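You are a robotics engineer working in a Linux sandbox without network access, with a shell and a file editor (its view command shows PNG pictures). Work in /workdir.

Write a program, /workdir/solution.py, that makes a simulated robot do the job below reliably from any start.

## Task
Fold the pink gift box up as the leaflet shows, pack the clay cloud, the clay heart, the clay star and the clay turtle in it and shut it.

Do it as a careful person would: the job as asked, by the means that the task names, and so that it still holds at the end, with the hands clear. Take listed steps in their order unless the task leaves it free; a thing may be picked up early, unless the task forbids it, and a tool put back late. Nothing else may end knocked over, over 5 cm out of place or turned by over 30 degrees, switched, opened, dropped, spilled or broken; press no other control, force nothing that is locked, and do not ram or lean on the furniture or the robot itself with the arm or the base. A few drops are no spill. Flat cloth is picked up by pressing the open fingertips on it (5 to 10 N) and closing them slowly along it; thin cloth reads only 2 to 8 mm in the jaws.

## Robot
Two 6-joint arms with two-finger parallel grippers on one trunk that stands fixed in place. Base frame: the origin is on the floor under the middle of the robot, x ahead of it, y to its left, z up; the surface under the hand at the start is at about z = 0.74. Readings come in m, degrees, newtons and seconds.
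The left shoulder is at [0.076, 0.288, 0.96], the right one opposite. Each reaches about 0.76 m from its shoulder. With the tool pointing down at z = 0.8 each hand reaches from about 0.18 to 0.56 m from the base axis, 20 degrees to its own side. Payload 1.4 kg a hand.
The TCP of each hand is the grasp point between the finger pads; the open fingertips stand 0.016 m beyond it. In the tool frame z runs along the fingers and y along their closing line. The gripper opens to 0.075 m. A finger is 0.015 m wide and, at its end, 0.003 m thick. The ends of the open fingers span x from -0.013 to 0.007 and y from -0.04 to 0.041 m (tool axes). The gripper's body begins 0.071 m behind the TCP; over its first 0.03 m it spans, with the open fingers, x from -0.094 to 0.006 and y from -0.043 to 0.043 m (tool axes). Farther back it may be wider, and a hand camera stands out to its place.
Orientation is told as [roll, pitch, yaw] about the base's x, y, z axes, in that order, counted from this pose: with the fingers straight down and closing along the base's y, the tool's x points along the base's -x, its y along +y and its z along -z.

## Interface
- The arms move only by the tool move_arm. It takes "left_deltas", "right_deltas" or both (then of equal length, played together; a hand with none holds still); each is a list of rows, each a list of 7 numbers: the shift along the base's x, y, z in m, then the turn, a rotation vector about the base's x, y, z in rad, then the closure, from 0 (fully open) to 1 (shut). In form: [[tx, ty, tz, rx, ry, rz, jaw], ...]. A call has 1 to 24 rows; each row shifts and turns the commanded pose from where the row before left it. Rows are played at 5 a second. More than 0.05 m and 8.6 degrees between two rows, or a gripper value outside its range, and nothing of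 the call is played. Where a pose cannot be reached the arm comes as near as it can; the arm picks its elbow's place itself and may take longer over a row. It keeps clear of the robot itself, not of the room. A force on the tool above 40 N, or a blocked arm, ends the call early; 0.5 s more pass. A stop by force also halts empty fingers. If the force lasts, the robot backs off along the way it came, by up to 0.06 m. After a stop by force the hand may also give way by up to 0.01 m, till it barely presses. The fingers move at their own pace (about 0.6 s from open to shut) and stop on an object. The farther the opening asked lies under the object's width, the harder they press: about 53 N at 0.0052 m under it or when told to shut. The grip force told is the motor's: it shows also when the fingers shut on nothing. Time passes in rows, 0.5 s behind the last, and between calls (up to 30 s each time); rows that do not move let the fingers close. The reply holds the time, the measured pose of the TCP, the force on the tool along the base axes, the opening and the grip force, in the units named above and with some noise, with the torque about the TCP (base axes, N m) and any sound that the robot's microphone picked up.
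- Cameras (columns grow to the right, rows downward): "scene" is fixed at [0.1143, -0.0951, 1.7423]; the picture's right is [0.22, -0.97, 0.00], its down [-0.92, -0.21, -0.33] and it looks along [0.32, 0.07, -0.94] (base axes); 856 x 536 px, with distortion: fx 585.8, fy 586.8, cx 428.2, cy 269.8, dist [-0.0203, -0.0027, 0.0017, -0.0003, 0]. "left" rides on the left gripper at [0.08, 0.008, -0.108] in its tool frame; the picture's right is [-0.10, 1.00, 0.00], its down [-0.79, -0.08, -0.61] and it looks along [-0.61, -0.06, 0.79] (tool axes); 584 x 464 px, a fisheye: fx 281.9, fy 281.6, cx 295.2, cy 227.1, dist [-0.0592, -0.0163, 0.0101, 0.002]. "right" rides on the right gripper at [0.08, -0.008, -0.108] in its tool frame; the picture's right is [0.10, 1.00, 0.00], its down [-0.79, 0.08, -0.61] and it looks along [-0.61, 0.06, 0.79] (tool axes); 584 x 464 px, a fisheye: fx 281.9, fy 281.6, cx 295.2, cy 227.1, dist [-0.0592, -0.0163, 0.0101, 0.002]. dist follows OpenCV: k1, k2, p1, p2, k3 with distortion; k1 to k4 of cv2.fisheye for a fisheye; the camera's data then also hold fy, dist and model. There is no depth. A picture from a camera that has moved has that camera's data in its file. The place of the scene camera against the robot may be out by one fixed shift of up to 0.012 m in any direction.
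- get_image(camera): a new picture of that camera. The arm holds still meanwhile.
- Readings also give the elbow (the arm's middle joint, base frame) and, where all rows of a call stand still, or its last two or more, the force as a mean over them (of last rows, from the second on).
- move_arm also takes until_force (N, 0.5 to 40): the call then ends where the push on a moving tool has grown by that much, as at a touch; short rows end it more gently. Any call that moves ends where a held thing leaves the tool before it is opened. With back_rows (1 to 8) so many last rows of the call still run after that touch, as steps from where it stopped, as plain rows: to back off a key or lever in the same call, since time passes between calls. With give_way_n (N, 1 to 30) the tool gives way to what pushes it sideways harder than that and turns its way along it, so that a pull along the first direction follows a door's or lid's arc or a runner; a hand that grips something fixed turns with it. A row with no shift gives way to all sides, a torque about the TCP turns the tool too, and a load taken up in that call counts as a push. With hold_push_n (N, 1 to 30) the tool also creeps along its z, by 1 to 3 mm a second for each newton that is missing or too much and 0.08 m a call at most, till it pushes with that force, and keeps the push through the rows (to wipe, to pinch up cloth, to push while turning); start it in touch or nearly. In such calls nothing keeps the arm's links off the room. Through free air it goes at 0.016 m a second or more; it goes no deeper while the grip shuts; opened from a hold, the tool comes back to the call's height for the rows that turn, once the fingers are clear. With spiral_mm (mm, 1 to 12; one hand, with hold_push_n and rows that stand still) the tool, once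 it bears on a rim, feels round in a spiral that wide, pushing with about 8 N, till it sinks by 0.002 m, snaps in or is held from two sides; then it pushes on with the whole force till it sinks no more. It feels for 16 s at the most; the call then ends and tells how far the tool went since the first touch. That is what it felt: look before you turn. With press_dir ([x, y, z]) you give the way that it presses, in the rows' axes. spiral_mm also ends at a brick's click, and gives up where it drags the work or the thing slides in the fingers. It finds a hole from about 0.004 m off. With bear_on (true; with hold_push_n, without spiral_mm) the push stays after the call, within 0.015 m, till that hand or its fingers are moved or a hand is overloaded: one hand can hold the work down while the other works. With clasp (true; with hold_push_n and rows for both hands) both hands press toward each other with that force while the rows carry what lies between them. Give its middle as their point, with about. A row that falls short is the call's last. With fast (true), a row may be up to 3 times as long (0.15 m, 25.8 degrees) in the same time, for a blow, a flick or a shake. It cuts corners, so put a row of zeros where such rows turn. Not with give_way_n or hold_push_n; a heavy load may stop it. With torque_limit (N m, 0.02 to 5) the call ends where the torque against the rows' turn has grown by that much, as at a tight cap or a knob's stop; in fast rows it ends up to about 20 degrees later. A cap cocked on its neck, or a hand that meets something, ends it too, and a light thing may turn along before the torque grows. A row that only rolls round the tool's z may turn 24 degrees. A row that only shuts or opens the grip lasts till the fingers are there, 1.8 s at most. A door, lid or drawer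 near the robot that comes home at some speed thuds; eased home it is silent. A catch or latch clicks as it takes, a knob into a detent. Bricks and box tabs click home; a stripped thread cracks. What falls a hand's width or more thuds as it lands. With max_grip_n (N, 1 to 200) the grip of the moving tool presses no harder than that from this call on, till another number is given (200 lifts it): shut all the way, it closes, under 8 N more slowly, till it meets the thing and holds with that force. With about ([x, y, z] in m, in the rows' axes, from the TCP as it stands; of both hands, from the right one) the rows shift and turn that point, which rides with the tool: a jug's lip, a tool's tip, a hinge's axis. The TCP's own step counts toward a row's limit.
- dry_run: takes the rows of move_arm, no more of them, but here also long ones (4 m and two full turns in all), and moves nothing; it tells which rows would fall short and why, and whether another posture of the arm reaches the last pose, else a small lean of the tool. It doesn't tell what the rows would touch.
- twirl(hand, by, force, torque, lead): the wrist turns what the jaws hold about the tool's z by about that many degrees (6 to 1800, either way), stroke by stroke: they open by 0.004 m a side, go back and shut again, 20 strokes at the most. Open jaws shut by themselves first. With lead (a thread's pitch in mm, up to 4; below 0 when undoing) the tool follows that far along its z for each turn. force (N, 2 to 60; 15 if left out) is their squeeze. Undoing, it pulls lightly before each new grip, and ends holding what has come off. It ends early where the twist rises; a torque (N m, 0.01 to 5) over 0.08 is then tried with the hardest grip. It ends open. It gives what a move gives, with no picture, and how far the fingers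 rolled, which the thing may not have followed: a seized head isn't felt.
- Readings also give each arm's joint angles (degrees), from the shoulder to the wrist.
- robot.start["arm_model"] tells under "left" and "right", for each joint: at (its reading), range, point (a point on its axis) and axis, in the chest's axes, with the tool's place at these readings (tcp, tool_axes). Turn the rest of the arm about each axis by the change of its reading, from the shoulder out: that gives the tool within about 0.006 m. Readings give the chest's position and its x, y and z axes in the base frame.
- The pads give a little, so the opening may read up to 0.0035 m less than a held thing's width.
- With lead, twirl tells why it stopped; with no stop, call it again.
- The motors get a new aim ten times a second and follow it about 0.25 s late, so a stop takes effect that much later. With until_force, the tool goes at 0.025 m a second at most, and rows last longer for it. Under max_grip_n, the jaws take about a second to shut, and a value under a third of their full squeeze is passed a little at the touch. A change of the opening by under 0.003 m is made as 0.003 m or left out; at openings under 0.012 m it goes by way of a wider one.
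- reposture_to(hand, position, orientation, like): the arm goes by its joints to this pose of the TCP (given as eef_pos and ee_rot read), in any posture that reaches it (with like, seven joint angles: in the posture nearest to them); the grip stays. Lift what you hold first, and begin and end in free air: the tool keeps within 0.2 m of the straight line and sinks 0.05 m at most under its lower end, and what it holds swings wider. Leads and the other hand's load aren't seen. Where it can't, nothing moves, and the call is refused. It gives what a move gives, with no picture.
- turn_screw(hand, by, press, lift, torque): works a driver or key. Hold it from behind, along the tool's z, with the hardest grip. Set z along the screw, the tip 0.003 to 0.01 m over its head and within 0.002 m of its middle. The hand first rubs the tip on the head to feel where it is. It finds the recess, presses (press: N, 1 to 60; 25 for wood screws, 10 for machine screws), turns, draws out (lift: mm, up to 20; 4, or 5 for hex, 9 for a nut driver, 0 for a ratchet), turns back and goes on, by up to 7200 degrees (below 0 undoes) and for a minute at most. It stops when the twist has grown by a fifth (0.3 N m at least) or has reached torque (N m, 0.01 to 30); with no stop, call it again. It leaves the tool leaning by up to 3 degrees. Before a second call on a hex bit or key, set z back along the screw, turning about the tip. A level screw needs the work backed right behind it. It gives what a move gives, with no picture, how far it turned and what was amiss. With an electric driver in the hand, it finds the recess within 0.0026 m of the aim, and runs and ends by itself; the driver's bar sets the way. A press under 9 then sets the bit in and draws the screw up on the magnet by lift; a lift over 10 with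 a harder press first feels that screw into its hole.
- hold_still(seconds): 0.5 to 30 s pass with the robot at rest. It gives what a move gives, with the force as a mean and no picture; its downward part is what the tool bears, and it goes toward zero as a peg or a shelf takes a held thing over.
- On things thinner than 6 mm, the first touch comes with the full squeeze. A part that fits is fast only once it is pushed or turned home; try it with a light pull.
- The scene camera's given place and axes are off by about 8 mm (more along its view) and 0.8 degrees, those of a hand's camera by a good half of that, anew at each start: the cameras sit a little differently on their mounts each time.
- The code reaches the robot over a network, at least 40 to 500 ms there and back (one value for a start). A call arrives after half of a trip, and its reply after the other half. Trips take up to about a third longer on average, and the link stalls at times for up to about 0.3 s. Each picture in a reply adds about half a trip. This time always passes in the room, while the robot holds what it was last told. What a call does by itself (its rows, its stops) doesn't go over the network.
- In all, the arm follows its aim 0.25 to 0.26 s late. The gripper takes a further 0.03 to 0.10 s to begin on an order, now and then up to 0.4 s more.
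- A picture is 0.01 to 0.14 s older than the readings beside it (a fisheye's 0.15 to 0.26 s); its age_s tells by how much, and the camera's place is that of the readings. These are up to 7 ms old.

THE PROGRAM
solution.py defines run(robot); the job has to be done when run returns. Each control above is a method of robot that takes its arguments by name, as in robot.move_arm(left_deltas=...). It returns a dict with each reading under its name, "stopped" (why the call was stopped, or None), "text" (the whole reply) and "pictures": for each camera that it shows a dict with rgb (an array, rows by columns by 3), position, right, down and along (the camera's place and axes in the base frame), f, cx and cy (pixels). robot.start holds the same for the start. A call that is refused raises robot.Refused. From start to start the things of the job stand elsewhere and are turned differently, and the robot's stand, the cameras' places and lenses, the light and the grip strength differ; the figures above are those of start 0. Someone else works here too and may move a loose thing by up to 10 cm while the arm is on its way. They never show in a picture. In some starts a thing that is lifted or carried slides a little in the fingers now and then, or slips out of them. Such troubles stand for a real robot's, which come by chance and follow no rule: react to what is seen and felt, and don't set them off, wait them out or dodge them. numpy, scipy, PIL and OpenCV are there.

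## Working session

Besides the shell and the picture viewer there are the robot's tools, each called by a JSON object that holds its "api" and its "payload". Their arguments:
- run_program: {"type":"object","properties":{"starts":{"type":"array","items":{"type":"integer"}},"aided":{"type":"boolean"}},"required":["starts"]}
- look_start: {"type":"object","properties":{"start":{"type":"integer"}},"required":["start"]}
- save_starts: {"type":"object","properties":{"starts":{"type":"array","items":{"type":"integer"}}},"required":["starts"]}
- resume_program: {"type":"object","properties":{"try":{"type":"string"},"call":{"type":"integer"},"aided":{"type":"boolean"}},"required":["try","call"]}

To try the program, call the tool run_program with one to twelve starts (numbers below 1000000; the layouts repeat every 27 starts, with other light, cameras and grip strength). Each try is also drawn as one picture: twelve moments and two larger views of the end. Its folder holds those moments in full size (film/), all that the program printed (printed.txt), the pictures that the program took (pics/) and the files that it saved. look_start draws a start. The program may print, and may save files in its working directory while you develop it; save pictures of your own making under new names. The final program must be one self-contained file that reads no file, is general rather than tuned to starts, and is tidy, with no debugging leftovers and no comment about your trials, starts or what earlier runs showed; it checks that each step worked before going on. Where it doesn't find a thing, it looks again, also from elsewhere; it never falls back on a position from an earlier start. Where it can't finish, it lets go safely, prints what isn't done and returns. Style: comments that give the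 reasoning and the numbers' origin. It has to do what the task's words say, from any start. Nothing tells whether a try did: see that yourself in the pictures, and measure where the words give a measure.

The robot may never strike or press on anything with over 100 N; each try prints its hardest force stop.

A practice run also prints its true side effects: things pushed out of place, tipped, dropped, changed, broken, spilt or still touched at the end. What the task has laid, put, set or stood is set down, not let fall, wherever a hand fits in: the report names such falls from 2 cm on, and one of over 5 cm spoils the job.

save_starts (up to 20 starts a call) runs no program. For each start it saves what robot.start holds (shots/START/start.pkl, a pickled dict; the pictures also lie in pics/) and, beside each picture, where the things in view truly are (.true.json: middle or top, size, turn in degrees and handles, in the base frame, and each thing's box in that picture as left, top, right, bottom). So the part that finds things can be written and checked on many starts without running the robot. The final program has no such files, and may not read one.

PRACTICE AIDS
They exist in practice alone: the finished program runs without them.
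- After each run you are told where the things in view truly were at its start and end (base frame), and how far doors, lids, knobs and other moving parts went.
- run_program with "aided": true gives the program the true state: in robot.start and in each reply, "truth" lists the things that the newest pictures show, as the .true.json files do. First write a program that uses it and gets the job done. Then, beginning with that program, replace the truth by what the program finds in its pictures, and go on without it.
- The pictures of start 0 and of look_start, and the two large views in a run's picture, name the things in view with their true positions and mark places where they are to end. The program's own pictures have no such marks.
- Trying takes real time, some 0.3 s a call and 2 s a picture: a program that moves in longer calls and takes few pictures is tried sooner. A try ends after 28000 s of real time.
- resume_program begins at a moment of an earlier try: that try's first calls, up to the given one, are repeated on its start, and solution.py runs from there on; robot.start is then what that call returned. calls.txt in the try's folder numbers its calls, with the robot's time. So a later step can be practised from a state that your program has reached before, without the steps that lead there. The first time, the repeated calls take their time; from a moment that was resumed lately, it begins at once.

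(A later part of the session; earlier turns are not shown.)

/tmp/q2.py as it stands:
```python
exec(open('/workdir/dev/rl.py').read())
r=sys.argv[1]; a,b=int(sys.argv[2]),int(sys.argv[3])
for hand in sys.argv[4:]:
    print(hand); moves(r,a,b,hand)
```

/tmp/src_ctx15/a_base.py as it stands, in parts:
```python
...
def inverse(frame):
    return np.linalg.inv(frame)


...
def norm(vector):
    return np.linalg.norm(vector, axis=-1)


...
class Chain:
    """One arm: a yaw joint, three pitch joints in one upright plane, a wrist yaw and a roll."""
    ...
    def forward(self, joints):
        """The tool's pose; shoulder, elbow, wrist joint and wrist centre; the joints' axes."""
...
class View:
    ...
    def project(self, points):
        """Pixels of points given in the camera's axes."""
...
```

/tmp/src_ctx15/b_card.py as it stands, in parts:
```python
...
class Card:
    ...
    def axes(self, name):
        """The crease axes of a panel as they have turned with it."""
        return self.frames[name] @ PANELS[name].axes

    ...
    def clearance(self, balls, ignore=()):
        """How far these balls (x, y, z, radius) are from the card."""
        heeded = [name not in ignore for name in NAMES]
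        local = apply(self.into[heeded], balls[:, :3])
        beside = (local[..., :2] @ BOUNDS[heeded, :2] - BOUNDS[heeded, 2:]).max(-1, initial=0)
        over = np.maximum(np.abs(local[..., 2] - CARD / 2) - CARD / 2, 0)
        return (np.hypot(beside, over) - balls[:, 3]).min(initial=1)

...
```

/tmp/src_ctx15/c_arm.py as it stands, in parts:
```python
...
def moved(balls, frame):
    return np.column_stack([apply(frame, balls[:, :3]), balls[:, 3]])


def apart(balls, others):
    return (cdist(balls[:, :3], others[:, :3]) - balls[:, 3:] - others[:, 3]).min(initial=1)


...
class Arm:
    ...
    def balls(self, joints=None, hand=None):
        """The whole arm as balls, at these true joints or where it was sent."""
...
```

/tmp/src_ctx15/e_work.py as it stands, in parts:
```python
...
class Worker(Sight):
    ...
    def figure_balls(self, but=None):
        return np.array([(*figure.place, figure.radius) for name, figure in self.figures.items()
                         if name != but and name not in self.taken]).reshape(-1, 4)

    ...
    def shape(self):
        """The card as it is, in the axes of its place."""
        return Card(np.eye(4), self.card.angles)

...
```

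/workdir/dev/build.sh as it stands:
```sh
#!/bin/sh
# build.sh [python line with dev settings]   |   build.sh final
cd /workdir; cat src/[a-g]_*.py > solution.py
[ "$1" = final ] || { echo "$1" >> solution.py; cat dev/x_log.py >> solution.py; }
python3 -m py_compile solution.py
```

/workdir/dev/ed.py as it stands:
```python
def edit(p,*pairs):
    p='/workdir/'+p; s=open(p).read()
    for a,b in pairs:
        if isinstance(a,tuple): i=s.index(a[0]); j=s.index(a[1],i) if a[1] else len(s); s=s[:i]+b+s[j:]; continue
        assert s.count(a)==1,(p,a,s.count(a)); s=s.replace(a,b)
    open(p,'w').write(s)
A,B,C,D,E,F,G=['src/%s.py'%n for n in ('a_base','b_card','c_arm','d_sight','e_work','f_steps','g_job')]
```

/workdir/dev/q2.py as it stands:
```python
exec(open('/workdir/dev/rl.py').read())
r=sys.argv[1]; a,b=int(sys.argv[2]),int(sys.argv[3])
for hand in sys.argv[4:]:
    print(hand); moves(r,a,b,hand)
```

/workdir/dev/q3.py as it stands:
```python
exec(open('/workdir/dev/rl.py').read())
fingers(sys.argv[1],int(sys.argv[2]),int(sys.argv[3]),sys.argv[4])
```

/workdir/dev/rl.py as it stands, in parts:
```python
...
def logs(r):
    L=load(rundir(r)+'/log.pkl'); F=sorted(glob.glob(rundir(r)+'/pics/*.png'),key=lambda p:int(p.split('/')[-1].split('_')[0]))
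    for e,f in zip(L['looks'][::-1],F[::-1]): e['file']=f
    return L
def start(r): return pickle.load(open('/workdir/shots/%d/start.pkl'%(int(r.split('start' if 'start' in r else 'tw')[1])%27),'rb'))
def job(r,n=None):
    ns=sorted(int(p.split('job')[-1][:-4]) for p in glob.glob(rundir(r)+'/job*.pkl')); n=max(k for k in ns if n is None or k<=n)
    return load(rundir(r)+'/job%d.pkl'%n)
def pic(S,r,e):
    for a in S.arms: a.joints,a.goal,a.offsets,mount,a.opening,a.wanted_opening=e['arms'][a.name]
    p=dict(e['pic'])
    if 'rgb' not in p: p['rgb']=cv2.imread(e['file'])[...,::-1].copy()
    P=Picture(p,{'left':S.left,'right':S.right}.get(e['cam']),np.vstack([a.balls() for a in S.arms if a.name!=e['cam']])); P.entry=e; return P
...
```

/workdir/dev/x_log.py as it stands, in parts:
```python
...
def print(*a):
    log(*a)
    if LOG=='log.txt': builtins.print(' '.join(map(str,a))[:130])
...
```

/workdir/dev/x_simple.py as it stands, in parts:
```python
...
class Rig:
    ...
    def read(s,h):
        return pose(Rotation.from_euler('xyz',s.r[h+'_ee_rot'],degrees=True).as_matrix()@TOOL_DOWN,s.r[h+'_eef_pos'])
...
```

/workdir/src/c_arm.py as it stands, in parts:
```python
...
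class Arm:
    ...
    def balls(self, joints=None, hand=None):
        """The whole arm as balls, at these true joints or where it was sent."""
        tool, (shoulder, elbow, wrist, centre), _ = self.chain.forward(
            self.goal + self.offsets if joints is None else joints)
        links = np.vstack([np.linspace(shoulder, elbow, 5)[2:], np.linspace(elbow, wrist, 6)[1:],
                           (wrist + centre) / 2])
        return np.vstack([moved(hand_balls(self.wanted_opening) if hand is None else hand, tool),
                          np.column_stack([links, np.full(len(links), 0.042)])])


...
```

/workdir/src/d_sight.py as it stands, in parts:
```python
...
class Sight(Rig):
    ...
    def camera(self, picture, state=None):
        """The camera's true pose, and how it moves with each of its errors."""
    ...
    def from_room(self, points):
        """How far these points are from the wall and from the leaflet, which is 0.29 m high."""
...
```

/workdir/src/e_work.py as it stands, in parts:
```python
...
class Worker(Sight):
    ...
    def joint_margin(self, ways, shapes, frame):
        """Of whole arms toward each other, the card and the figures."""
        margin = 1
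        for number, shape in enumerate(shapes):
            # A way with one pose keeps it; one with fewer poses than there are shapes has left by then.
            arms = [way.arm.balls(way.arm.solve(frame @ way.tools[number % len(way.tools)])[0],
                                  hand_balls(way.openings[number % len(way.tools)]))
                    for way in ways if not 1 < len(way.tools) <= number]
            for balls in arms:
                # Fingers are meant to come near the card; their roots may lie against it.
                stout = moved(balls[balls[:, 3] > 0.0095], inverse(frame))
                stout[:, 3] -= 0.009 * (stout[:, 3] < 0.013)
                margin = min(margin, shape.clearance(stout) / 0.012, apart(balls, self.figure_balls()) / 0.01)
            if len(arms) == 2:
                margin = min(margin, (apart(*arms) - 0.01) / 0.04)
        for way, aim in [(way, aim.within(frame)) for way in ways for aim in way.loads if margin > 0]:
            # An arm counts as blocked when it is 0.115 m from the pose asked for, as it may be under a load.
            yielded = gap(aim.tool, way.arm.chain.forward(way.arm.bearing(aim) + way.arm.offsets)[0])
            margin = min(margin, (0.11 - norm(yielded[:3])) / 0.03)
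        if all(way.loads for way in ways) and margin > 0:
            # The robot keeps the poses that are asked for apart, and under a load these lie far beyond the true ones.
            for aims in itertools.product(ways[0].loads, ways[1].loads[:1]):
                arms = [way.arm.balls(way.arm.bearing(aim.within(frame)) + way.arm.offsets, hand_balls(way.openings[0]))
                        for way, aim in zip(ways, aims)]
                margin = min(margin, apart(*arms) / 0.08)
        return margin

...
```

```bash
cd /workdir; cat runs/059_start5/log.txt | cut -c1-260; python dev/q2.py 059_start5 719 750 left right | cut -c1-220
```

```text
resumed ('058_start5', 719)
  state [  0.404  -0.041 -47.058] front=88 rim=95 inner=86 back=30 flap=91 ls=91 lfe=88 lbe=90 lw=83 rs=89 rfe=85 rbe=90 rw=83
STEP 719 t=0 shutting the lid
   plan  right [  0.4   -0.04 -57.06] score 0.71 ('front', 0.15) 3.3s
   look 723 l ok 127/0 [ 5 -2  0] 
   peek 727 clamp [ 5 -2  0] tilt 0 back=32 front=90 inner=87 lbe=89 lfe=90 ls=92 lw=84 rbe=89 rs=90 rim=92
   peek 731 move [ 7 -4  0] tilt 0 back=31 front=90 inner=88 lbe=89 lfe=90 ls=92 rbe=89 rs=90 rw=84 rim=93
   look 734 r ok 112/7 [ 4 -1  1] 
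   peek 737 move [ 4 -2  0] tilt 0 flap=112 front=90 inner=88 lbe=90 ls=92 lw=84 lid=11 rs=90 rw=84 rim=93
   !! 741 {'left hand out of reach, approached as far as the arm can': 'row 1 (row 1: the arm would meet the other arm; short by 0.008 m and 3.0 degrees)'}
Trouble in shutting the lid: left hand out of reach, approached as far as the arm can
   at 741 [('shut', 1857), ('park', 1344), ('travel', 1338), ('move', 2261), ('move', 561), ('play', 588)]
   !! 742 {'left hand out of reach, approached as far as the arm can': 'row 3 (row 3: joint 6 at its end (1 is at the shoulder); short by 0.005 m and 2.0 degrees)'}
   !! 743 {'left hand out of reach, approached as far as the arm can': 'row 1 (row 1: joint 6 at its end (1 is at the shoulder); short by 0.016 m and 7.0 degrees)'}
   !! 748 {'left hand out of reach, approached as far as the arm can': 'row 3 (row 3: the arm would meet the other arm; short by 0.006 m and 3.0 degrees)'}
  state [  0.4    -0.038 -57.499] front=88 rim=94 inner=86 back=88 lid=27 flap=90 ls=91 lfe=88 lbe=90 lw=83 rs=89 rfe=85 rbe=90 rw=84
STEP 748 t=1349 shutting the lid
DEV STOP before shutting the lid
left
721 hover/travel tip [356.  32.  73.] off [-2.  1.  2.] z [ 0.18  0.12 -0.98] q [ 55.  34.  97.  48. 103. -88.] F [0. 0. 0.] [-1.2, 0.9, 2.6] op 36.2 g 0.2
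722 g/wait tip [356.  32.  73.] off [-2.  1.  2.] z [ 0.18  0.12 -0.98] q [ 55.  34.  97.  48. 103. -88.] F [0. 0. 0.] [0.3, -0.2, 1.4] op 36.2 g 0.1
724 bring/take tip [364.  41.  23.] off [-2.  5. -4.] z [ 0.15  0.15 -0.98] q [ 53.  42.  97.  42. 103. -90.] F [0. 0. 0.] [-0.4, 1.1, 0.5] op 36.2 g 0.1
725 take/settle tip [365.  34.  24.] off [-1. -1. -4.] z [ 0.16  0.13 -0.98] q [ 53.  42.  97.  42. 102. -90.] F [0. 0. 0.] [-0.2, 0.3, -1.4] op 36.2 g 0.0
726 take/settle tip [366.  35.  25.] off [ 0. -1. -2.] z [ 0.16  0.13 -0.98] q [ 53.  42.  97.  42. 102. -90.] F [0. 0. 0.] [0.0, -1.0, -0.9] op 36.2 g 0.0
728 g/clamp tip [366.  35.  26.] off [-0. -0. -2.] z [ 0.16  0.14 -0.98] q [ 53.  42.  97.  42. 102. -90.] F [0. 0. 0.] [0.5, 0.2, 0.2] op 8.8 g 52.9
729 shut/bring tip [381.  41.  25.] off [ 1. -0. -2.] z [ 0.18  0.11 -0.98] q [  51.   40.  101.   38.  102. -102.] F [0. 0. 0.] [1.2, -2.1, 0.5] op 8.6 g 53.1
730 _run_code/shut tip [380.  41.  24.] off [-0. -0. -3.] z [ 0.17  0.11 -0.98] q [  51.   40.  101.   38.  102. -102.] F [ 0.  0. -3.] [-1.7, -0.7, 4.8] op 8.6 g 53.2
732 hover/travel tip [380.  42.  24.] off [-0. -0. -3.] z [ 0.17  0.11 -0.98] q [  51.   40.  101.   38.  102. -102.] F [ 0.  0. -3.] [-0.8, -1.9, 3.9] op 8.6 g 53.3
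733 g/wait tip [380.  42.  24.] off [-0. -0. -3.] z [ 0.17  0.11 -0.98] q [  51.   40.  101.   38.  102. -102.] F [ 0.  0. -3.] [-0.7, -0.2, 4.3] op 8.6 g 53.4
735 _run_code/shut tip [380.  41.  25.] off [-0. -0. -3.] z [ 0.17  0.11 -0.98] q [  51.   40.  101.   38.  102. -102.] F [ 0.  0. -3.] [1.2, -2.1, 4.3] op 8.6 g 52.8
736 _run_code/shut tip [380.  43.  24.] off [-1.  1. -3.] z [ 0.17  0.11 -0.98] q [  51.   40.  101.   38.  102. -102.] F [ 0.  0. -3.] [-0.9, -3.3, 5.3] op 8.6 g 52.5
738 let_go/open_and_leave tip [380.  42.  26.] off [-0.  0. -2.] z [ 0.18  0.11 -0.98] q [  51.   40.  101.   38.  102. -102.] F [0. 0. 0.] [0.8, -3.0, -2.1] op 8.6 g 53.5
739 open_and_leave/jaws tip [379.  44.  25.] off [-1.  2. -2.] z [ 0.17  0.12 -0.98] q [  51.   40.  101.   38.  102. -102.] F [0. 0. 0.] [-0.9, 1.1, -1.9] op 29.8 g 0.2
740 let_go/open_and_leave tip [373.  38.  69.] off [ 1.  1. -3.] z [ 0.18  0.1  -0.98] q [  52.   34.   99.   45.  102. -101.] F [0. 0. 0.] [0.0, 0.7, -1.2] op 29.8 g 0.1
741 park/travel tip [370.  41.  69.] off [ 120. -279. -141.] z [ 0.16  0.1  -0.98] q [  52.   34.   99.   46.  101. -100.] F [0. 0. 0.] [-2.5, 2.9, -1.0] op 29.8 g 0.0
742 withdraw/withdraw tip [384.  -6.  56.] off [ 14. -47. -13.] z [ 0.24  0.08 -0.97] q [  55.   39.   96.   42.  105. -117.] F [0. 0. 0.] [-1.1, 3.7, 0.0] op 29.8 g 0.0
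743 withdraw/open_and_leave tip [383.  -6.  56.] off [-0. -0.  0.] z [ 0.24  0.08 -0.97] q [  55.   39.   96.   42.  105. -117.] F [0. 0. 0.] [-1.7, 2.3, 0.2] op 29.8 g 0.1
744 withdraw/withdraw tip [383.  -6.  56.] off [ 0. -0.  0.] z [ 0.24  0.08 -0.97] q [  55.   39.   96.   42.  105. -117.] F [0. 0. 0.] [-1.1, 3.5, 0.3] op 29.8 g 0.1
745 withdraw/open_and_leave tip [383.  -7.  56.] off [-0. -0. -0.] z [ 0.24  0.08 -0.97] q [  55.   39.   96.   42.  105. -117.] F [0. 0. 0.] [-0.9, 2.8, 0.7] op 29.8 g 0.1
746 open_and_leave/jaws tip [383.  -7.  56.] off [-0. -0. -0.] z [ 0.24  0.08 -0.97] q [  55.   39.   96.   42.  105. -117.] F [0. 0. 0.] [-1.6, 2.1, 0.4] op 29.8 g 0.0
747 withdraw/open_and_leave tip [384.  -7.  56.] off [ 0. -0.  0.] z [ 0.24  0.08 -0.97] q [  55.   39.   96.   42.  105. -117.] F [0. 0. 0.] [-1.4, 3.2, 0.7] op 29.8 g 0.1
748 park/travel tip [377.  20.  56.] off [ 127. -300. -154.] z [ 0.12  0.05 -0.99] q [  51.   37.   97.   45.   98. -110.] F [0. 0. 0.] [1.1, -2.2, -1.0] op 29.8 g 0.0
right
721 hover/travel tip [ 248. -321.  210.] off [-2. -1. -0.] z [ 0.08 -0.02 -1.  ] q [ -7. -13. 118.  71.  90.   4.] F [0. 0. 0.] [1.0, -0.6, 0.6] op 74.9 g 0.1
722 g/wait tip [ 248. -321.  210.] off [-2. -1. -0.] z [ 0.08 -0.02 -1.  ] q [ -7. -13. 118.  71.  90.   4.] F [0. 0. 0.] [0.3, -0.3, 0.3] op 74.9 g 0.0
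724 bring/take tip [ 247. -321.  210.] off [-2. -1. -0.] z [ 0.08 -0.02 -1.  ] q [ -7. -13. 118.  71.  90.   4.] F [0. 0. 0.] [-0.2, 0.6, -0.2] op 74.9 g 0.1
725 take/settle tip [ 247. -321.  210.] off [-2. -1. -0.] z [ 0.08 -0.02 -1.  ] q [ -7. -13. 118.  71.  90.   4.] F [0. 0. 0.] [0.5, -0.5, 0.6] op 74.9 g 0.1
726 take/settle tip [ 247. -321.  210.] off [-3. -1. -0.] z [ 0.08 -0.02 -1.  ] q [ -7. -13. 118.  71.  90.   4.] F [0. 0. 0.] [0.7, 0.9, -0.2] op 74.9 g 0.0
728 g/clamp tip [ 247. -321.  210.] off [-3. -1. -0.] z [ 0.08 -0.02 -1.  ] q [ -7. -13. 118.  71.  90.   4.] F [0. 0. 0.] [0.4, 0.8, 0.1] op 74.9 g 0.0
729 shut/bring tip [ 247. -321.  210.] off [-3. -1. -0.] z [ 0.08 -0.02 -1.  ] q [ -7. -13. 118.  71.  90.   4.] F [0. 0. 0.] [0.1, -0.4, -0.1] op 74.9 g 0.1
730 _run_code/shut tip [ 247. -321.  210.] off [-3. -1. -0.] z [ 0.08 -0.02 -1.  ] q [ -7. -13. 118.  71.  90.   4.] F [0. 0. 0.] [1.0, 0.5, 0.7] op 74.9 g 0.1
732 hover/travel tip [ 549. -230.   86.] off [ 2. -0.  1.] z [ 0.1   0.6  -0.79] q [ -3.  63.  46.  68.  52. -27.] F [0. 0. 0.] [0.7, -0.9, 0.3] op 69.9 g 0.1
733 g/wait tip [ 549. -230.   85.] off [2. 0. 0.] z [ 0.1   0.6  -0.79] q [ -3.  63.  46.  68.  52. -27.] F [0. 0. 0.] [0.6, 0.1, 1.9] op 69.9 g 0.0
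735 _run_code/shut tip [ 488. -132.  175.] off [ 60. -98.   0.] z [ 0.08  0.61 -0.79] q [  9.  40.  67.  61.  53. -12.] F [-0.  0. -4.] [6.2, -0.5, -0.2] op 69.9 g 0.2
736 _run_code/shut tip [441. -53. 176.] off [ 13. -19.   1.] z [ 0.23  0.44 -0.87] q [26. 27. 85. 45. 72.  4.] F [-0.  0. -4.] [5.7, -2.5, 5.0] op 44.8 g 1.5
738 let_go/open_and_leave tip [441. -53. 176.] off [ 12. -18.   1.] z [ 0.23  0.44 -0.87] q [26. 27. 85. 45. 72.  4.] F [-0.  0. -4.] [4.5, -3.0, 5.7] op 44.8 g 1.0
739 open_and_leave/jaws tip [437. -46. 175.] off [  9. -12.   1.] z [ 0.22  0.45 -0.87] q [27. 27. 85. 44. 72.  4.] F [-0.  0. -4.] [2.2, -1.9, 3.0] op 44.6 g 0.5
740 let_go/open_and_leave tip [430. -42. 176.] off [ 2. -7.  1.] z [ 0.2   0.46 -0.86] q [27. 27. 85. 45. 70.  4.] F [-0.  0. -4.] [0.7, -1.1, 2.2] op 44.6 g 0.1
741 park/travel tip [430. -41. 175.] off [ 2. -7.  1.] z [ 0.19  0.46 -0.86] q [27. 27. 86. 45. 70.  4.] F [-0.  0. -4.] [-0.1, -1.4, 2.3] op 44.6 g 0.5
742 withdraw/withdraw tip [430. -41. 175.] off [ 1. -7.  1.] z [ 0.19  0.47 -0.86] q [27. 27. 86. 45. 70.  4.] F [-0.  0. -4.] [0.7, -0.9, 1.4] op 44.6 g 0.4
743 withdraw/open_and_leave tip [430. -41. 175.] off [ 1. -6.  1.] z [ 0.19  0.47 -0.86] q [27. 27. 86. 45. 70.  4.] F [-0.  0. -4.] [1.6, -0.2, 2.4] op 44.6 g 0.4
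744 withdraw/withdraw tip [431. -43. 176.] off [ 1. -1.  0.] z [ 0.2   0.47 -0.86] q [27. 27. 86. 45. 70.  4.] F [0. 0. 0.] [1.9, 1.2, 0.5] op 44.6 g 0.0
745 withdraw/open_and_leave tip [431. -42. 176.] off [ 1. -1.  0.] z [ 0.2   0.47 -0.86] q [27. 27. 86. 45. 70.  4.] F [0. 0. 0.] [3.3, 1.4, 1.7] op 44.6 g 0.3
746 open_and_leave/jaws tip [431. -43. 175.] off [ 2. -2. -1.] z [ 0.2   0.47 -0.86] q [27. 26. 86. 44. 70.  4.] F [0. 0. 0.] [3.6, 0.9, 1.1] op 58.7 g 0.2
747 withdraw/open_and_leave tip [423. -64. 211.] off [ 2. -2. -3.] z [ 0.19  0.46 -0.87] q [25. 23. 83. 53. 70.  2.] F [0. 0. 0.] [-0.2, 0.6, -2.1] op 58.7 g 0.1
748 park/travel tip [423. -64. 211.] off [ 2. -2. -3.] z [ 0.19  0.46 -0.87] q [25. 23. 83. 53. 70.  2.] F [0. 0. 0.] [-0.9, 0.4, -2.2] op 58.7 g 0.7
```

View /workdir/runs/059_start5/film/10_1335s.png

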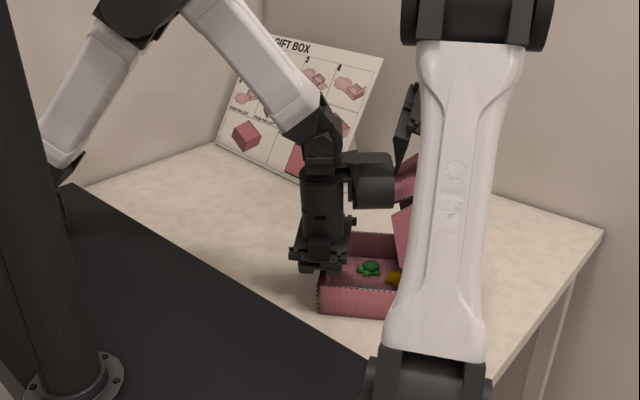

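```bash
cd /workdir; cat > dev/q5.py <<'E'
exec(open('/workdir/dev/rl.py').read())
def overlay(r,n):
    L=logs(r); e=[e for e in L['looks'] if e['n']==n][0]; S=job(r,n); p=pic(S,r,e); cam=S.camera(p)[0]
    im=cv2.resize(p.rgb[...,::-1],None,fx=2,fy=2); im=(255*(im/255)**.6).astype('uint8')
    for a in S.arms:
        if a is p.arm: continue
        for *c,rad in moved(a.balls(a.joints+a.offsets),inverse(cam)):
            if c[2]>.03 and rad>.012: cv2.circle(im,tuple((2*p.project(np.array(c))).astype(int)),int(2*rad*p.focal[0]/(norm(c) if p.fisheye else c[2])),(0,255,0),1)
    return im
if __name__=='__main__':
    ims=[overlay(sys.argv[1],int(n)) for n in sys.argv[2:]]
    cv2.imwrite('pics/a.jpg',np.hstack([i[200:900,400:1300] for i in ims]))
E
python dev/q5.py 059_start5 731 737; python - <<'E'
exec(open('/workdir/dev/rl.py').read())
st=start('start5'); ch=Chain(st['arm_model']['left'],np.array(st['chest position'])); print(ch.links,ch.wrist,ch.shoulder,np.degrees(ch.low),np.degrees(ch.high))
E
```

```text
[ 0.  +0.26j -0.06+0.24j -0.  +0.07j] [-0.04  0.   -0.17] (0.01994492379662583+0.96j) [-148.  -88.    2.  -88.    2. -118.] [173. 118. 175.  88. 178. 118.]
```

View /workdir/pics/a.jpg

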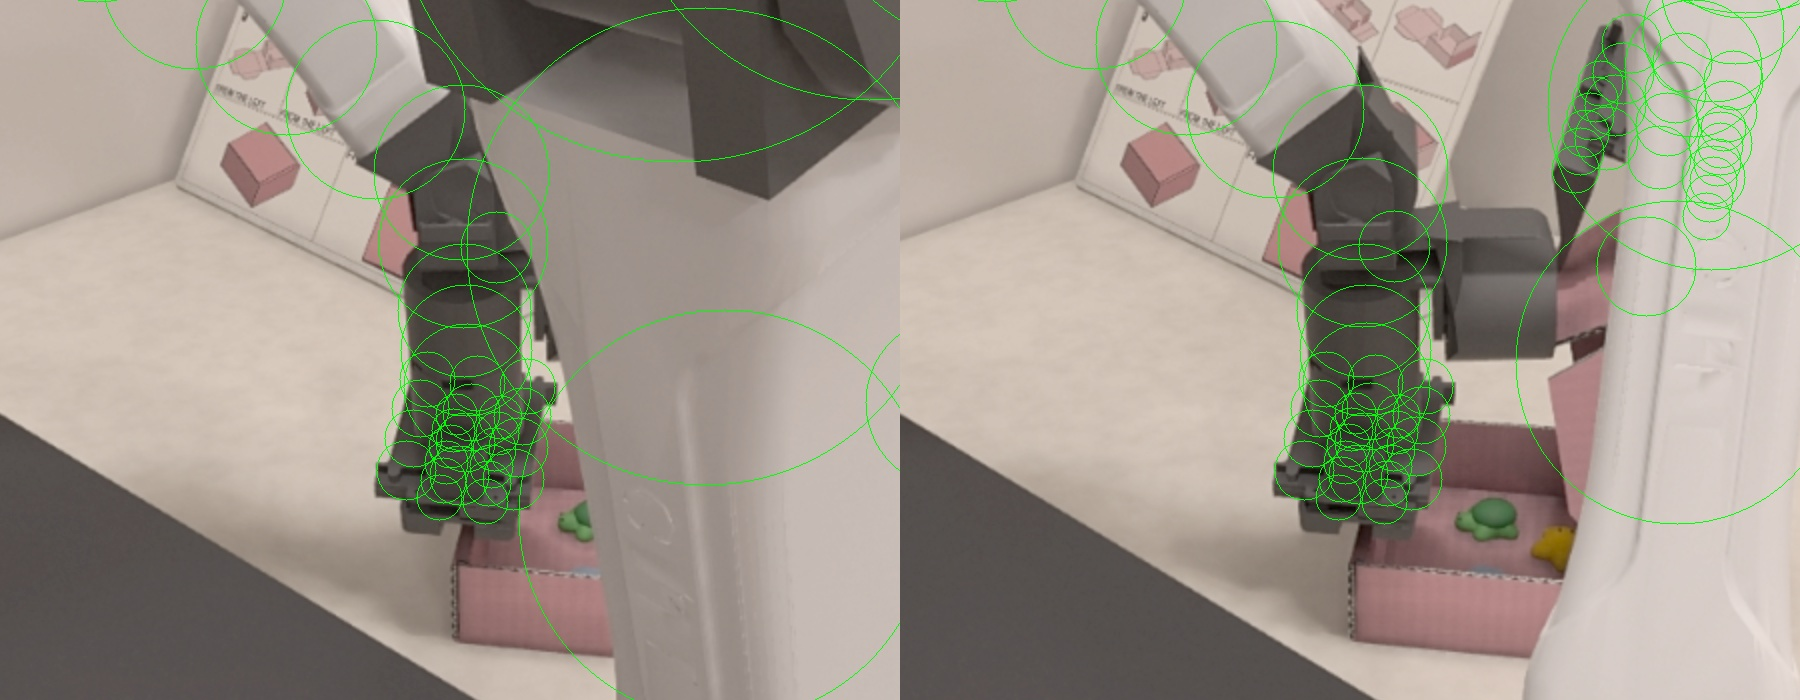

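```bash
cd /workdir; cp -r src /tmp/src_ctx16; cat > /tmp/e.py <<'E'
exec(open('/workdir/dev/ed.py').read())
edit(C,("""        tool, (shoulder, elbow, wrist, centre), _ = self.chain.forward(""","""        tool, (shoulder, elbow, wrist, centre), axes = self.chain.forward("""),
("""                           (wrist + centre) / 2])
""","""                           (wrist + centre) / 2])
        # The motor of the fifth joint sticks out along its axis, to 0.1 m from the wrist's centre.
        motor = np.array([[0, 0.048], [0, 0.071], [0.25, 0.071]]) @ [wrist - centre, -axes[4]] + centre
"""),
("""                          np.column_stack([links, np.full(len(links), 0.042)])])""","""                          np.column_stack([links, np.full(len(links), 0.042)]), np.column_stack([motor, [0.034] * 3])])"""))
edit(E,("""                margin = min(margin, shape.clearance(stout) / 0.012, apart(balls, self.figure_balls()) / 0.01)
""","""                margin = min(margin, shape.clearance(stout) / 0.012, apart(balls, self.figure_balls()) / 0.01,
                             (self.from_room(balls[:, :3]) - balls[:, 3]).min() / 0.02)
"""))
E
python /tmp/e.py; python - <<'E'
exec(open('/workdir/dev/rl.py').read())
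for r in ('057_start5','058_start5'): print([(e['n'],e['cam'][0]) for e in logs(r)['looks']])
E
python - <<'E'
import sys; sys.argv=['']
exec(open('/workdir/dev/q5.py').read().split('if __name__')[0])
L=logs('057_start5'); ns=[e['n'] for e in L['looks'] if e['cam']!='scene']
ims=[overlay('059_start5',737)[200:900,400:1300]]+[cv2.resize(overlay('057_start5',n),(880,700)) for n in (ns[-6],)]
cv2.imwrite('/workdir/pics/a.jpg',np.hstack(ims))
E
```

```text
[(439, 'l'), (441, 'l'), (443, 'l'), (445, 'l'), (447, 'l'), (449, 'l'), (451, 'l'), (453, 'l'), (455, 'l'), (457, 'l'), (459, 'l'), (461, 'l'), (463, 'l'), (465, 'l'), (472, 'l'), (480, 'l'), (482, 'r'), (488, 'l'), (490, 'l'), (496, 'r'), (499, 'r'), (504, 'r'), (510, 'r'), (517, 'r'), (519, 'r'), (524, 'r'), (530, 'r'), (538, 'r'), (540, 'r'), (548, 'r'), (552, 'r'), (557, 'l'), (559, 'l'), (564, 'l'), (570, 'l'), (577, 'l'), (579, 'l'), (584, 'l'), (590, 'l'), (599, 's'), (602, 'l'), (606, 'r')]
[(578, 'r'), (581, 'r'), (591, 'l'), (594, 'l'), (599, 'r'), (601, 'r'), (606, 'r'), (612, 'r'), (620, 'l'), (634, 'l'), (637, 'l'), (655, 'l'), (658, 'l'), (671, 's'), (674, 'l'), (678, 'r'), (682, 'l'), (699, 'l'), (702, 'l'), (719, 'l')]
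```

View /workdir/pics/a.jpg

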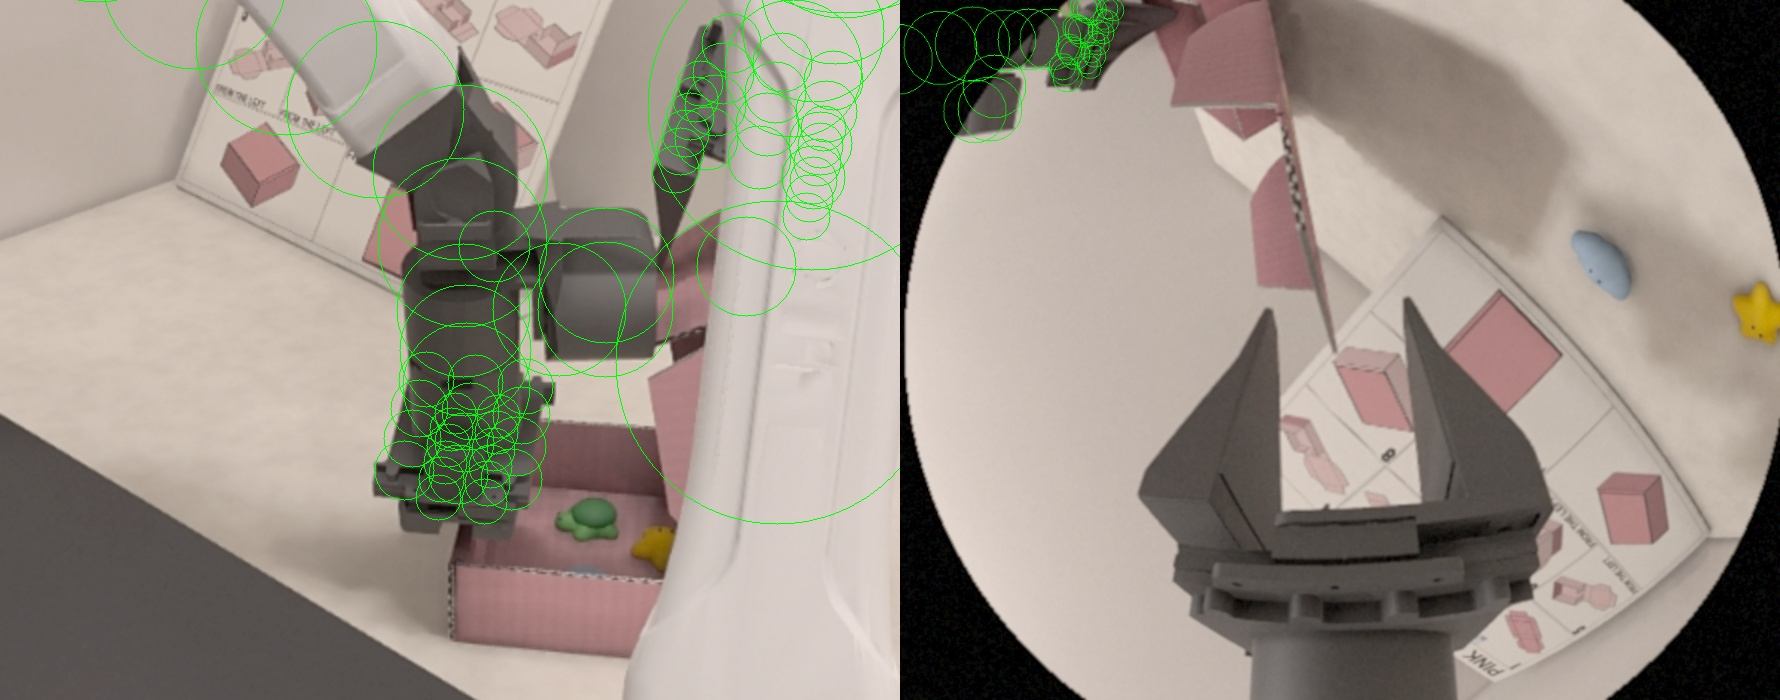

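```bash
cd /workdir; cat dev/kin.sh; cat dev/tj.sh; ls dev; sed -n 1,80p dev/u5.py 2>/dev/null | cut -c1-200
```

```text
#!/bin/sh
cd /workdir; S="$1"; shift; for n in $S; do echo $n; done | xargs -P 2 -I{} sh -c "timeout 400 python3 dev/kin.py {} $* 2>&1 | tail -12" | sort -n
#!/bin/sh
# tj.sh "starts" opts : twin runs, two at a time
cd /workdir; S="$1"; shift; for n in $S; do echo $n; done | xargs -P 2 -I{} sh -c "timeout 540 python dev/tj.py {} $* > /tmp/o{}.txt 2>&1; cat /tmp/o{}.txt | tail -5"
build.sh
c1.pkl
c1.py
c2.py
c3.py
calib.pkl
calib.py
calib2.py
dry.py
e1.py
e10.py
e11.py
e12.py
e13.py
e14.py
e15.py
e2.py
e3.py
e4.py
e5.py
e6.py
e7.py
e8.py
e9.py
ed.py
f.sh
kin.py
kin.sh
lg.sh
lib.py
mk.sh
old_a_base.py
p1.py
p2.py
q2.py
q3.py
q5.py
rect.py
rl.py
sheet.py
stiff.py
t1.py
t10.py
t11.py
t12.py
t13.py
t14.py
t15.py
t16.py
t17.py
t18.py
t19.py
t2.py
t20.py
t3.py
t4.py
t5.py
t6.py
t7.py
t8.py
t9.py
tj.py
tj.sh
tw.py
twin.py
two.sh
u1.py
u2.py
u3.py
u4.py
u5.py
u6.py
v1.py
v2.py
v3.py
x_lab.py
x_log.py
x_ops.py
x_simple.py
x_truth.py
exec(open('/workdir/dev/tw.py').read())
# u5.py layout x y dir [k=v]: first side with a row by row trace
n=int(sys.argv[1]); x,y,a=map(float,sys.argv[2:5]); kw=dict(err=.5)|{k:float(v) for k,v in (t.split('=') for t in sys.argv[5:])}
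if 'seed' in kw: kw['seed']=int(kw['seed'])
v=kw.pop('v',0)
W=Twin(n,box=place_at(x,y,a),figs=FAR,**kw); W.run(.5); W.start['truth']=W.truth(); J=Folder(W)
_r=W.run; K=[0]
def run(t):
    _r(t); K[0]+=1
    if v and W.calls>=8 and K[0]%2==0:
        h=[a for a in J.arms if a.wanted_opening>0 or a.force[2]>-10][0]; T=h.chain.forward(W.d.qpos[W.qa[h.name]])[0]; o=W.d.qpos[W.fa[h.name]]
        P=[apply(inverse(W.frame())@T,TIP+[0,s*o,0])*1e3 for s in(1,-1)]; p=max(P,key=lambda p:abs(p[1]))
        print(W.calls,'r %.1f z %.1f'%(abs(p[1])-76.5,p[2]),'rise %.0f'%np.degrees(np.arccos(abs(T[1,2]))),state(W),{k:x for k,x in W.contacts().items() if h.name+' finger' in k})
W.run=run
def stop(*a): raise Trouble('done')
J.fold_side=stop
play(W,J,0,0)
```

```bash
cd /workdir; dev/build.sh "GUARD=True; PEEK=True; MOVEPEEK=['shut']; RESUME=[('058_start5',719)]; STOP=lambda s,r,name: len(TROUBLES)>=1 or r.n>730"
```

```text
(no output)
```

{"api": "resume_program", "payload": {"try": "058_start5", "call": 719, "aided": true}}

```text
start 5: the program ran to its end; ended at 1397 s after 48 calls; force stops 0; side effects: none; picture: runs/060_start5/film.png
truly, at the start (base frame, m): pink gift box middle [0.371, 0.045, 0.741], turned -103.0 degrees; clay cloud middle [0.484, 0.327, 0.749], turned 79.0 degrees; pink gift box inside top [0.373, 0.045, 0.743], turned -103.0 degrees; clay heart middle [0.391, 0.229, 0.749], turned -161.0 degrees; clay star middle [0.471, -0.209, 0.749], turned 44.0 degrees; clay turtle middle [0.549, -0.179, 0.749], turned 47.0 degrees; pink gift box right side middle [0.347, -0.054, 0.741], turned to -0.0 degrees (shut 90.0, open 0.0); pink gift box left side middle [0.394, 0.144, 0.741], turned to -0.0 degrees (shut 90.0, open 0.0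); pink gift box left front ear middle [0.29, 0.169, 0.741], turned to -0.0 degrees (shut 90.0, open 0.0); pink gift box right front ear middle [0.243, -0.029, 0.741], turned to -0.0 degrees (shut 90.0, open 0.0); pink gift box right back ear middle [0.451, -0.079, 0.741], turned to 0.0 degrees (shut 90.0, open 0.0); pink gift box front wall middle [0.267, 0.07, 0.741], turned to -0.0 degrees (shut 90.0, open 0.0); pink gift box wall top middle [0.238, 0.076, 0.741], turned to -0.0 degrees (shut 90.0, open 0.0); pink gift box left back ear middle [0.498, 0.12, 0.741], turned to 0.0 degrees (shut 90.0, open 0.0); pink gift box inner wall middle [0.211, 0.083, 0.741], turned to 0.0 degrees (shut 90.0, open 0.0); pink gift box back wall middle [0.475, 0.02, 0.741], turned to -0.0 degrees (shut 90.0, open 0.0)
truly, at the end (base frame, m): pink gift box middle [0.373, 0.0, 0.741], turned -10.0 degrees; clay cloud middle [0.409, -0.026, 0.752], turned 149.0 degrees; pink gift box inside top [0.373, 0.001, 0.743], turned -10.0 degrees; clay heart middle [0.406, 0.041, 0.752], turned -113.0 degrees; clay star middle [0.365, 0.033, 0.752], turned -104.0 degrees; clay turtle middle [0.335, -0.011, 0.752], turned 5.0 degrees; pink gift box left lid wing middle [0.325, 0.159, 0.851], turned to 83.2 degrees (shut 90.0, open 0.0); pink gift box lid flap middle [0.405, 0.186, 0.913], turned to 90.3 degrees (shut 90.0, open 0.0); pink gift box lid middle [0.401, 0.161, 0.838], turned to 16.1 degrees (shut 90.0, open 0.0); pink gift box right lid wing middle [0.471, 0.134, 0.851], turned to 84.4 degrees (shut 90.0, open 0.0); pink gift box left back ear middle [0.34, 0.085, 0.766], turned to 89.6 degrees (shut 90.0, open 0.0); pink gift box wall top middle [0.36, -0.078, 0.792], turned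 to 90.9 degrees (shut 90.0, open 0.0); pink gift box back wall middle [0.39, 0.1, 0.758], turned to 39.9 degrees (shut 90.0, open 0.0); pink gift box front wall middle [0.359, -0.081, 0.767], turned to 89.5 degrees (shut 90.0, open 0.0); pink gift box inner wall middle [0.36, -0.074, 0.767], turned to 88.3 degrees (shut 90.0, open 0.0); pink gift box left side middle [0.298, 0.013, 0.767], turned to 91.5 degrees (shut 90.0, open 0.0)
truly, parts that move: pink gift box right side turns from 90 (shut) to 0 (open) degrees: -0 at the start, -0 to 89.8 on the way, 89.7 at the end; pink gift box left side turns from 90 (shut) to 0 (open) degrees: -0 at the start, -0 to 91.5 on the way, 91.5 at the end; pink gift box left front ear turns from 90 (shut) to 0 (open) degrees: -0 at the start, -0 to 89.6 on the way, 89.6 at the end; pink gift box right front ear turns from 90 (shut) to 0 (open) degrees: -0 at the start, -0 to 89.6 on the way, 89.6 at the end; pink gift box right back ear turns from 90 (shut) to 0 (open) degrees: 0 at the start, 0 to 90 on the way, 89.7 at the end; pink gift box front wall turns from 90 (shut) to 0 (open) degrees: -0 at the start, -0 to 89.5 on the way, 89.5 at the end; pink gift box wall top turns from 90 (shut) to 0 (open) degrees: -0 at the start, -0 to 92.9 on the way, 90.9 at the end; pink gift box left back ear turns from 90 (shut) to 0 (open) degrees: 0 at the start, 0 to 90 on the way, 89.6 at the end
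Trouble in shutting the lid: stopped in row 23 (left hand): the held thing left the tool; the commanded pose is now the measured o
DEV STOP before shutting the lid
```

```bash
cd /workdir; cat runs/060_start5/log.txt | cut -c1-260
```

```text
resumed ('058_start5', 719)
  state [  0.404  -0.041 -47.058] front=88 rim=95 inner=86 back=30 flap=91 ls=91 lfe=88 lbe=90 lw=83 rs=89 rfe=85 rbe=90 rw=83
STEP 719 t=0 shutting the lid
   plan  left [ 0.4   0.04 72.94] score 0.34 ('front', 0.15) 4.6s
   look 723 l ok 135/2 [ 5 -2  0] rfe=90-5
   peek 725 clamp [ 5 -2  0] tilt 0 back=32 front=90 inner=87 lbe=89 lfe=90 ls=92 rbe=89 rfe=90 rs=90 rim=92
   look 735 r ok 118/4 [3 1 0] rfe=90-5
   peek 738 clamp [3 1 0] tilt 0 back=31 front=90 inner=88 lbe=89 lfe=90 ls=92 rbe=89 rfe=90 rs=90 rim=92
   peek 741 move [4 4 0] tilt 0 back=30 front=90 inner=88 lbe=89 lfe=90 ls=92 lw=84 rbe=89 rs=90 rim=92
   look 744 l ok 136/3 [4 2 0] 
   peek 747 move [4 2 0] tilt 1 flap=105 front=90 inner=88 lbe=90 ls=92 lw=84 lid=22 rs=90 rw=84 rim=92
   !! 752 {'stopped': 'stopped in row 23 (left hand): the held thing left the tool; the commanded pose is now the measured one'}
Trouble in shutting the lid: stopped in row 23 (left hand): the held thing left the tool; the commanded pose is now the measured one
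   at 752 [('shut', 1862), ('move', 2264), ('move', 563), ('play', 590)]
   look 759 s ok 98/16 x13 [ 8  7 -1] rim=91+4
   look 762 l ok 237/0 [6 1 0] 
   look 766 r ok 151/13 [6 1 0] 
  state [ 0.379  0.001 80.146] front=90 rim=94 inner=86 back=38 lid=19 flap=89 ls=90 lfe=86 lbe=89 lw=82 rs=91 rfe=85 rbe=89 rw=85
STEP 767 t=1397 shutting the lid
DEV STOP before shutting the lid
```

```bash
cd /workdir; python dev/q3.py 060_start5 740 754 left | cut -c1-220; python dev/q3.py 060_start5 740 754 right | cut -c1-220;  python - <<'E'
import cv2,glob,numpy as np
F=sorted(glob.glob('/workdir/runs/060_start5/film/*')); print(F)
E
```

```text
740 shut (209, 219, 210) (236, 233, 211) aim (214, 219, 210) (240, 233, 210) F [0. 0. 0.] [-0.4  1.  -1. ] op 29.8 g 0.1
742 travel (212, 20, 104) (273, 20, 69) aim (212, 21, 102) (272, 21, 67) F [0. 0. 0.] [ 0.   0.3 -1.4] op 69.8 g 0.0
743 wait (212, 20, 104) (273, 20, 69) aim (212, 21, 102) (272, 21, 67) F [0. 0. 0.] [-0.5  0.  -1.8] op 69.8 g 0.1
745 shut (97, 10, 194) (157, 10, 158) aim (-5, 11, 182) (37, 11, 167) F [-0.5 -0.  -3.5] [-2.1  2.4 -1.2] op 69.8 g 0.3
746 shut (-6, 14, 176) (37, 14, 161) aim (-5, 11, 182) (37, 11, 167) F [-0.5 -0.  -3.5] [-1.  -2.1 -0.1] op 45.3 g 0.6
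748 open_and_leave (-6, 14, 176) (37, 14, 161) aim (-5, 11, 182) (37, 11, 167) F [-0.5 -0.  -3.5] [-2.4 -3.1 -0.1] op 45.3 g 0.3
749 jaws (-6, 14, 176) (37, 15, 161) aim (-5, 11, 182) (37, 11, 167) F [-0.5 -0.  -3.5] [-1.6 -2.2 -0.8] op 45.3 g 0.0
750 open_and_leave (-6, 14, 176) (37, 15, 161) aim (-5, 11, 182) (37, 11, 167) F [-0.5 -0.  -3.5] [-1.1 -2.2  0.4] op 45.3 g 0.6
751 travel (-6, 14, 176) (37, 15, 160) aim (-5, 11, 182) (37, 11, 167) F [-0.5 -0.  -3.5] [-0.7 -2.7 -0.4] op 45.3 g 0.3
752 shut (-28, 13, 118) (10, 13, 138) aim (-69, 11, 87) (-28, 11, 102) F [ 1.1  0.  -2.5] [ 0.7  0.  -1.7] op 42.6 g 1.4
753 withdraw (-28, 13, 118) (10, 13, 138) aim (-28, 13, 118) (10, 13, 138) F [0. 0. 0.] [-0.2  0.4 -0.5] op 42.6 g 1.2
754 open_and_leave (-28, 13, 118) (10, 13, 138) aim (-28, 13, 118) (10, 13, 138) F [0. 0. 0.] [ 0.4  1.  -1. ] op 42.6 g 1.0
740 shut (-85, 22, 26) (-76, 22, 26) aim (-80, 22, 27) (-80, 22, 27) F [ 0.  0. -3.] [-1.5  1.9 -4.3] op 8.8 g 52.9
742 travel (-82, 22, 26) (-73, 22, 26) aim (-77, 22, 27) (-77, 22, 27) F [ 0.  0. -3.] [-1.6  1.6 -4.2] op 8.8 g 53.4
743 wait (-82, 22, 26) (-73, 22, 26) aim (-77, 22, 27) (-77, 22, 27) F [ 0.  0. -3.] [-1.4  2.1 -4.6] op 8.8 g 52.9
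745 shut (-83, 22, 26) (-74, 22, 26) aim (-78, 22, 27) (-78, 22, 27) F [ 0.  0. -3.] [-1.2  1.7 -4.6] op 8.6 g 52.7
746 shut (-83, 22, 26) (-74, 22, 26) aim (-78, 22, 27) (-78, 22, 27) F [ 0.  0. -3.] [-0.8  1.4 -5. ] op 8.6 g 52.7
748 open_and_leave (-83, 23, 27) (-74, 23, 27) aim (-78, 22, 27) (-78, 22, 27) F [0. 0. 0.] [ 3.  -2.2  0.1] op 8.6 g 52.6
749 jaws (-94, 23, 27) (-64, 23, 28) aim (-93, 22, 27) (-63, 22, 28) F [0. 0. 0.] [1.4 0.  1. ] op 29.8 g 0.2
750 open_and_leave (-95, 11, 68) (-65, 11, 68) aim (-94, 13, 71) (-64, 13, 72) F [0. 0. 0.] [ 0.9 -1.2  1.8] op 29.8 g 0.1
751 travel (-395, 27, 211) (-366, 31, 211) aim (-393, 26, 210) (-363, 31, 210) F [0. 0. 0.] [-0.5  1.8 -1.4] op 29.8 g 0.1
752 shut (-395, 27, 211) (-365, 31, 211) aim (-393, 26, 210) (-363, 31, 210) F [0. 0. 0.] [ 0.2  0.5 -0.2] op 29.8 g 0.1
753 withdraw (-395, 27, 211) (-365, 31, 211) aim (-395, 27, 211) (-365, 31, 211) F [0. 0. 0.] [ 0.2 -0.2  0.7] op 29.8 g 0.1
754 open_and_leave (-395, 27, 211) (-365, 31, 211) aim (-395, 27, 211) (-365, 31, 211) F [0. 0. 0.] [-0.6 -0.4 -0.4] op 29.8 g 0.1
['/workdir/runs/060_start5/film/00_1304s.png', '/workdir/runs/060_start5/film/01_1304s.png', '/workdir/runs/060_start5/film/02_1342s.png', '/workdir/runs/060_start5/film/03_1342s.png', '/workdir/runs/060_start5/film/04_1342s.png', '/workdir/runs/060_start5/film/05_1356s.png', '/workdir/runs/060_start5/film/06_1356s.png', '/workdir/runs/060_start5/film/07_1380s.png', '/workdir/runs/060_start5/film/08_1380s.png', '/workdir/runs/060_start5/film/09_1380s.png', '/workdir/runs/060_start5/film/10_1397s.png', '/workdir/runs/060_start5/film/11_1397s.png']
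```

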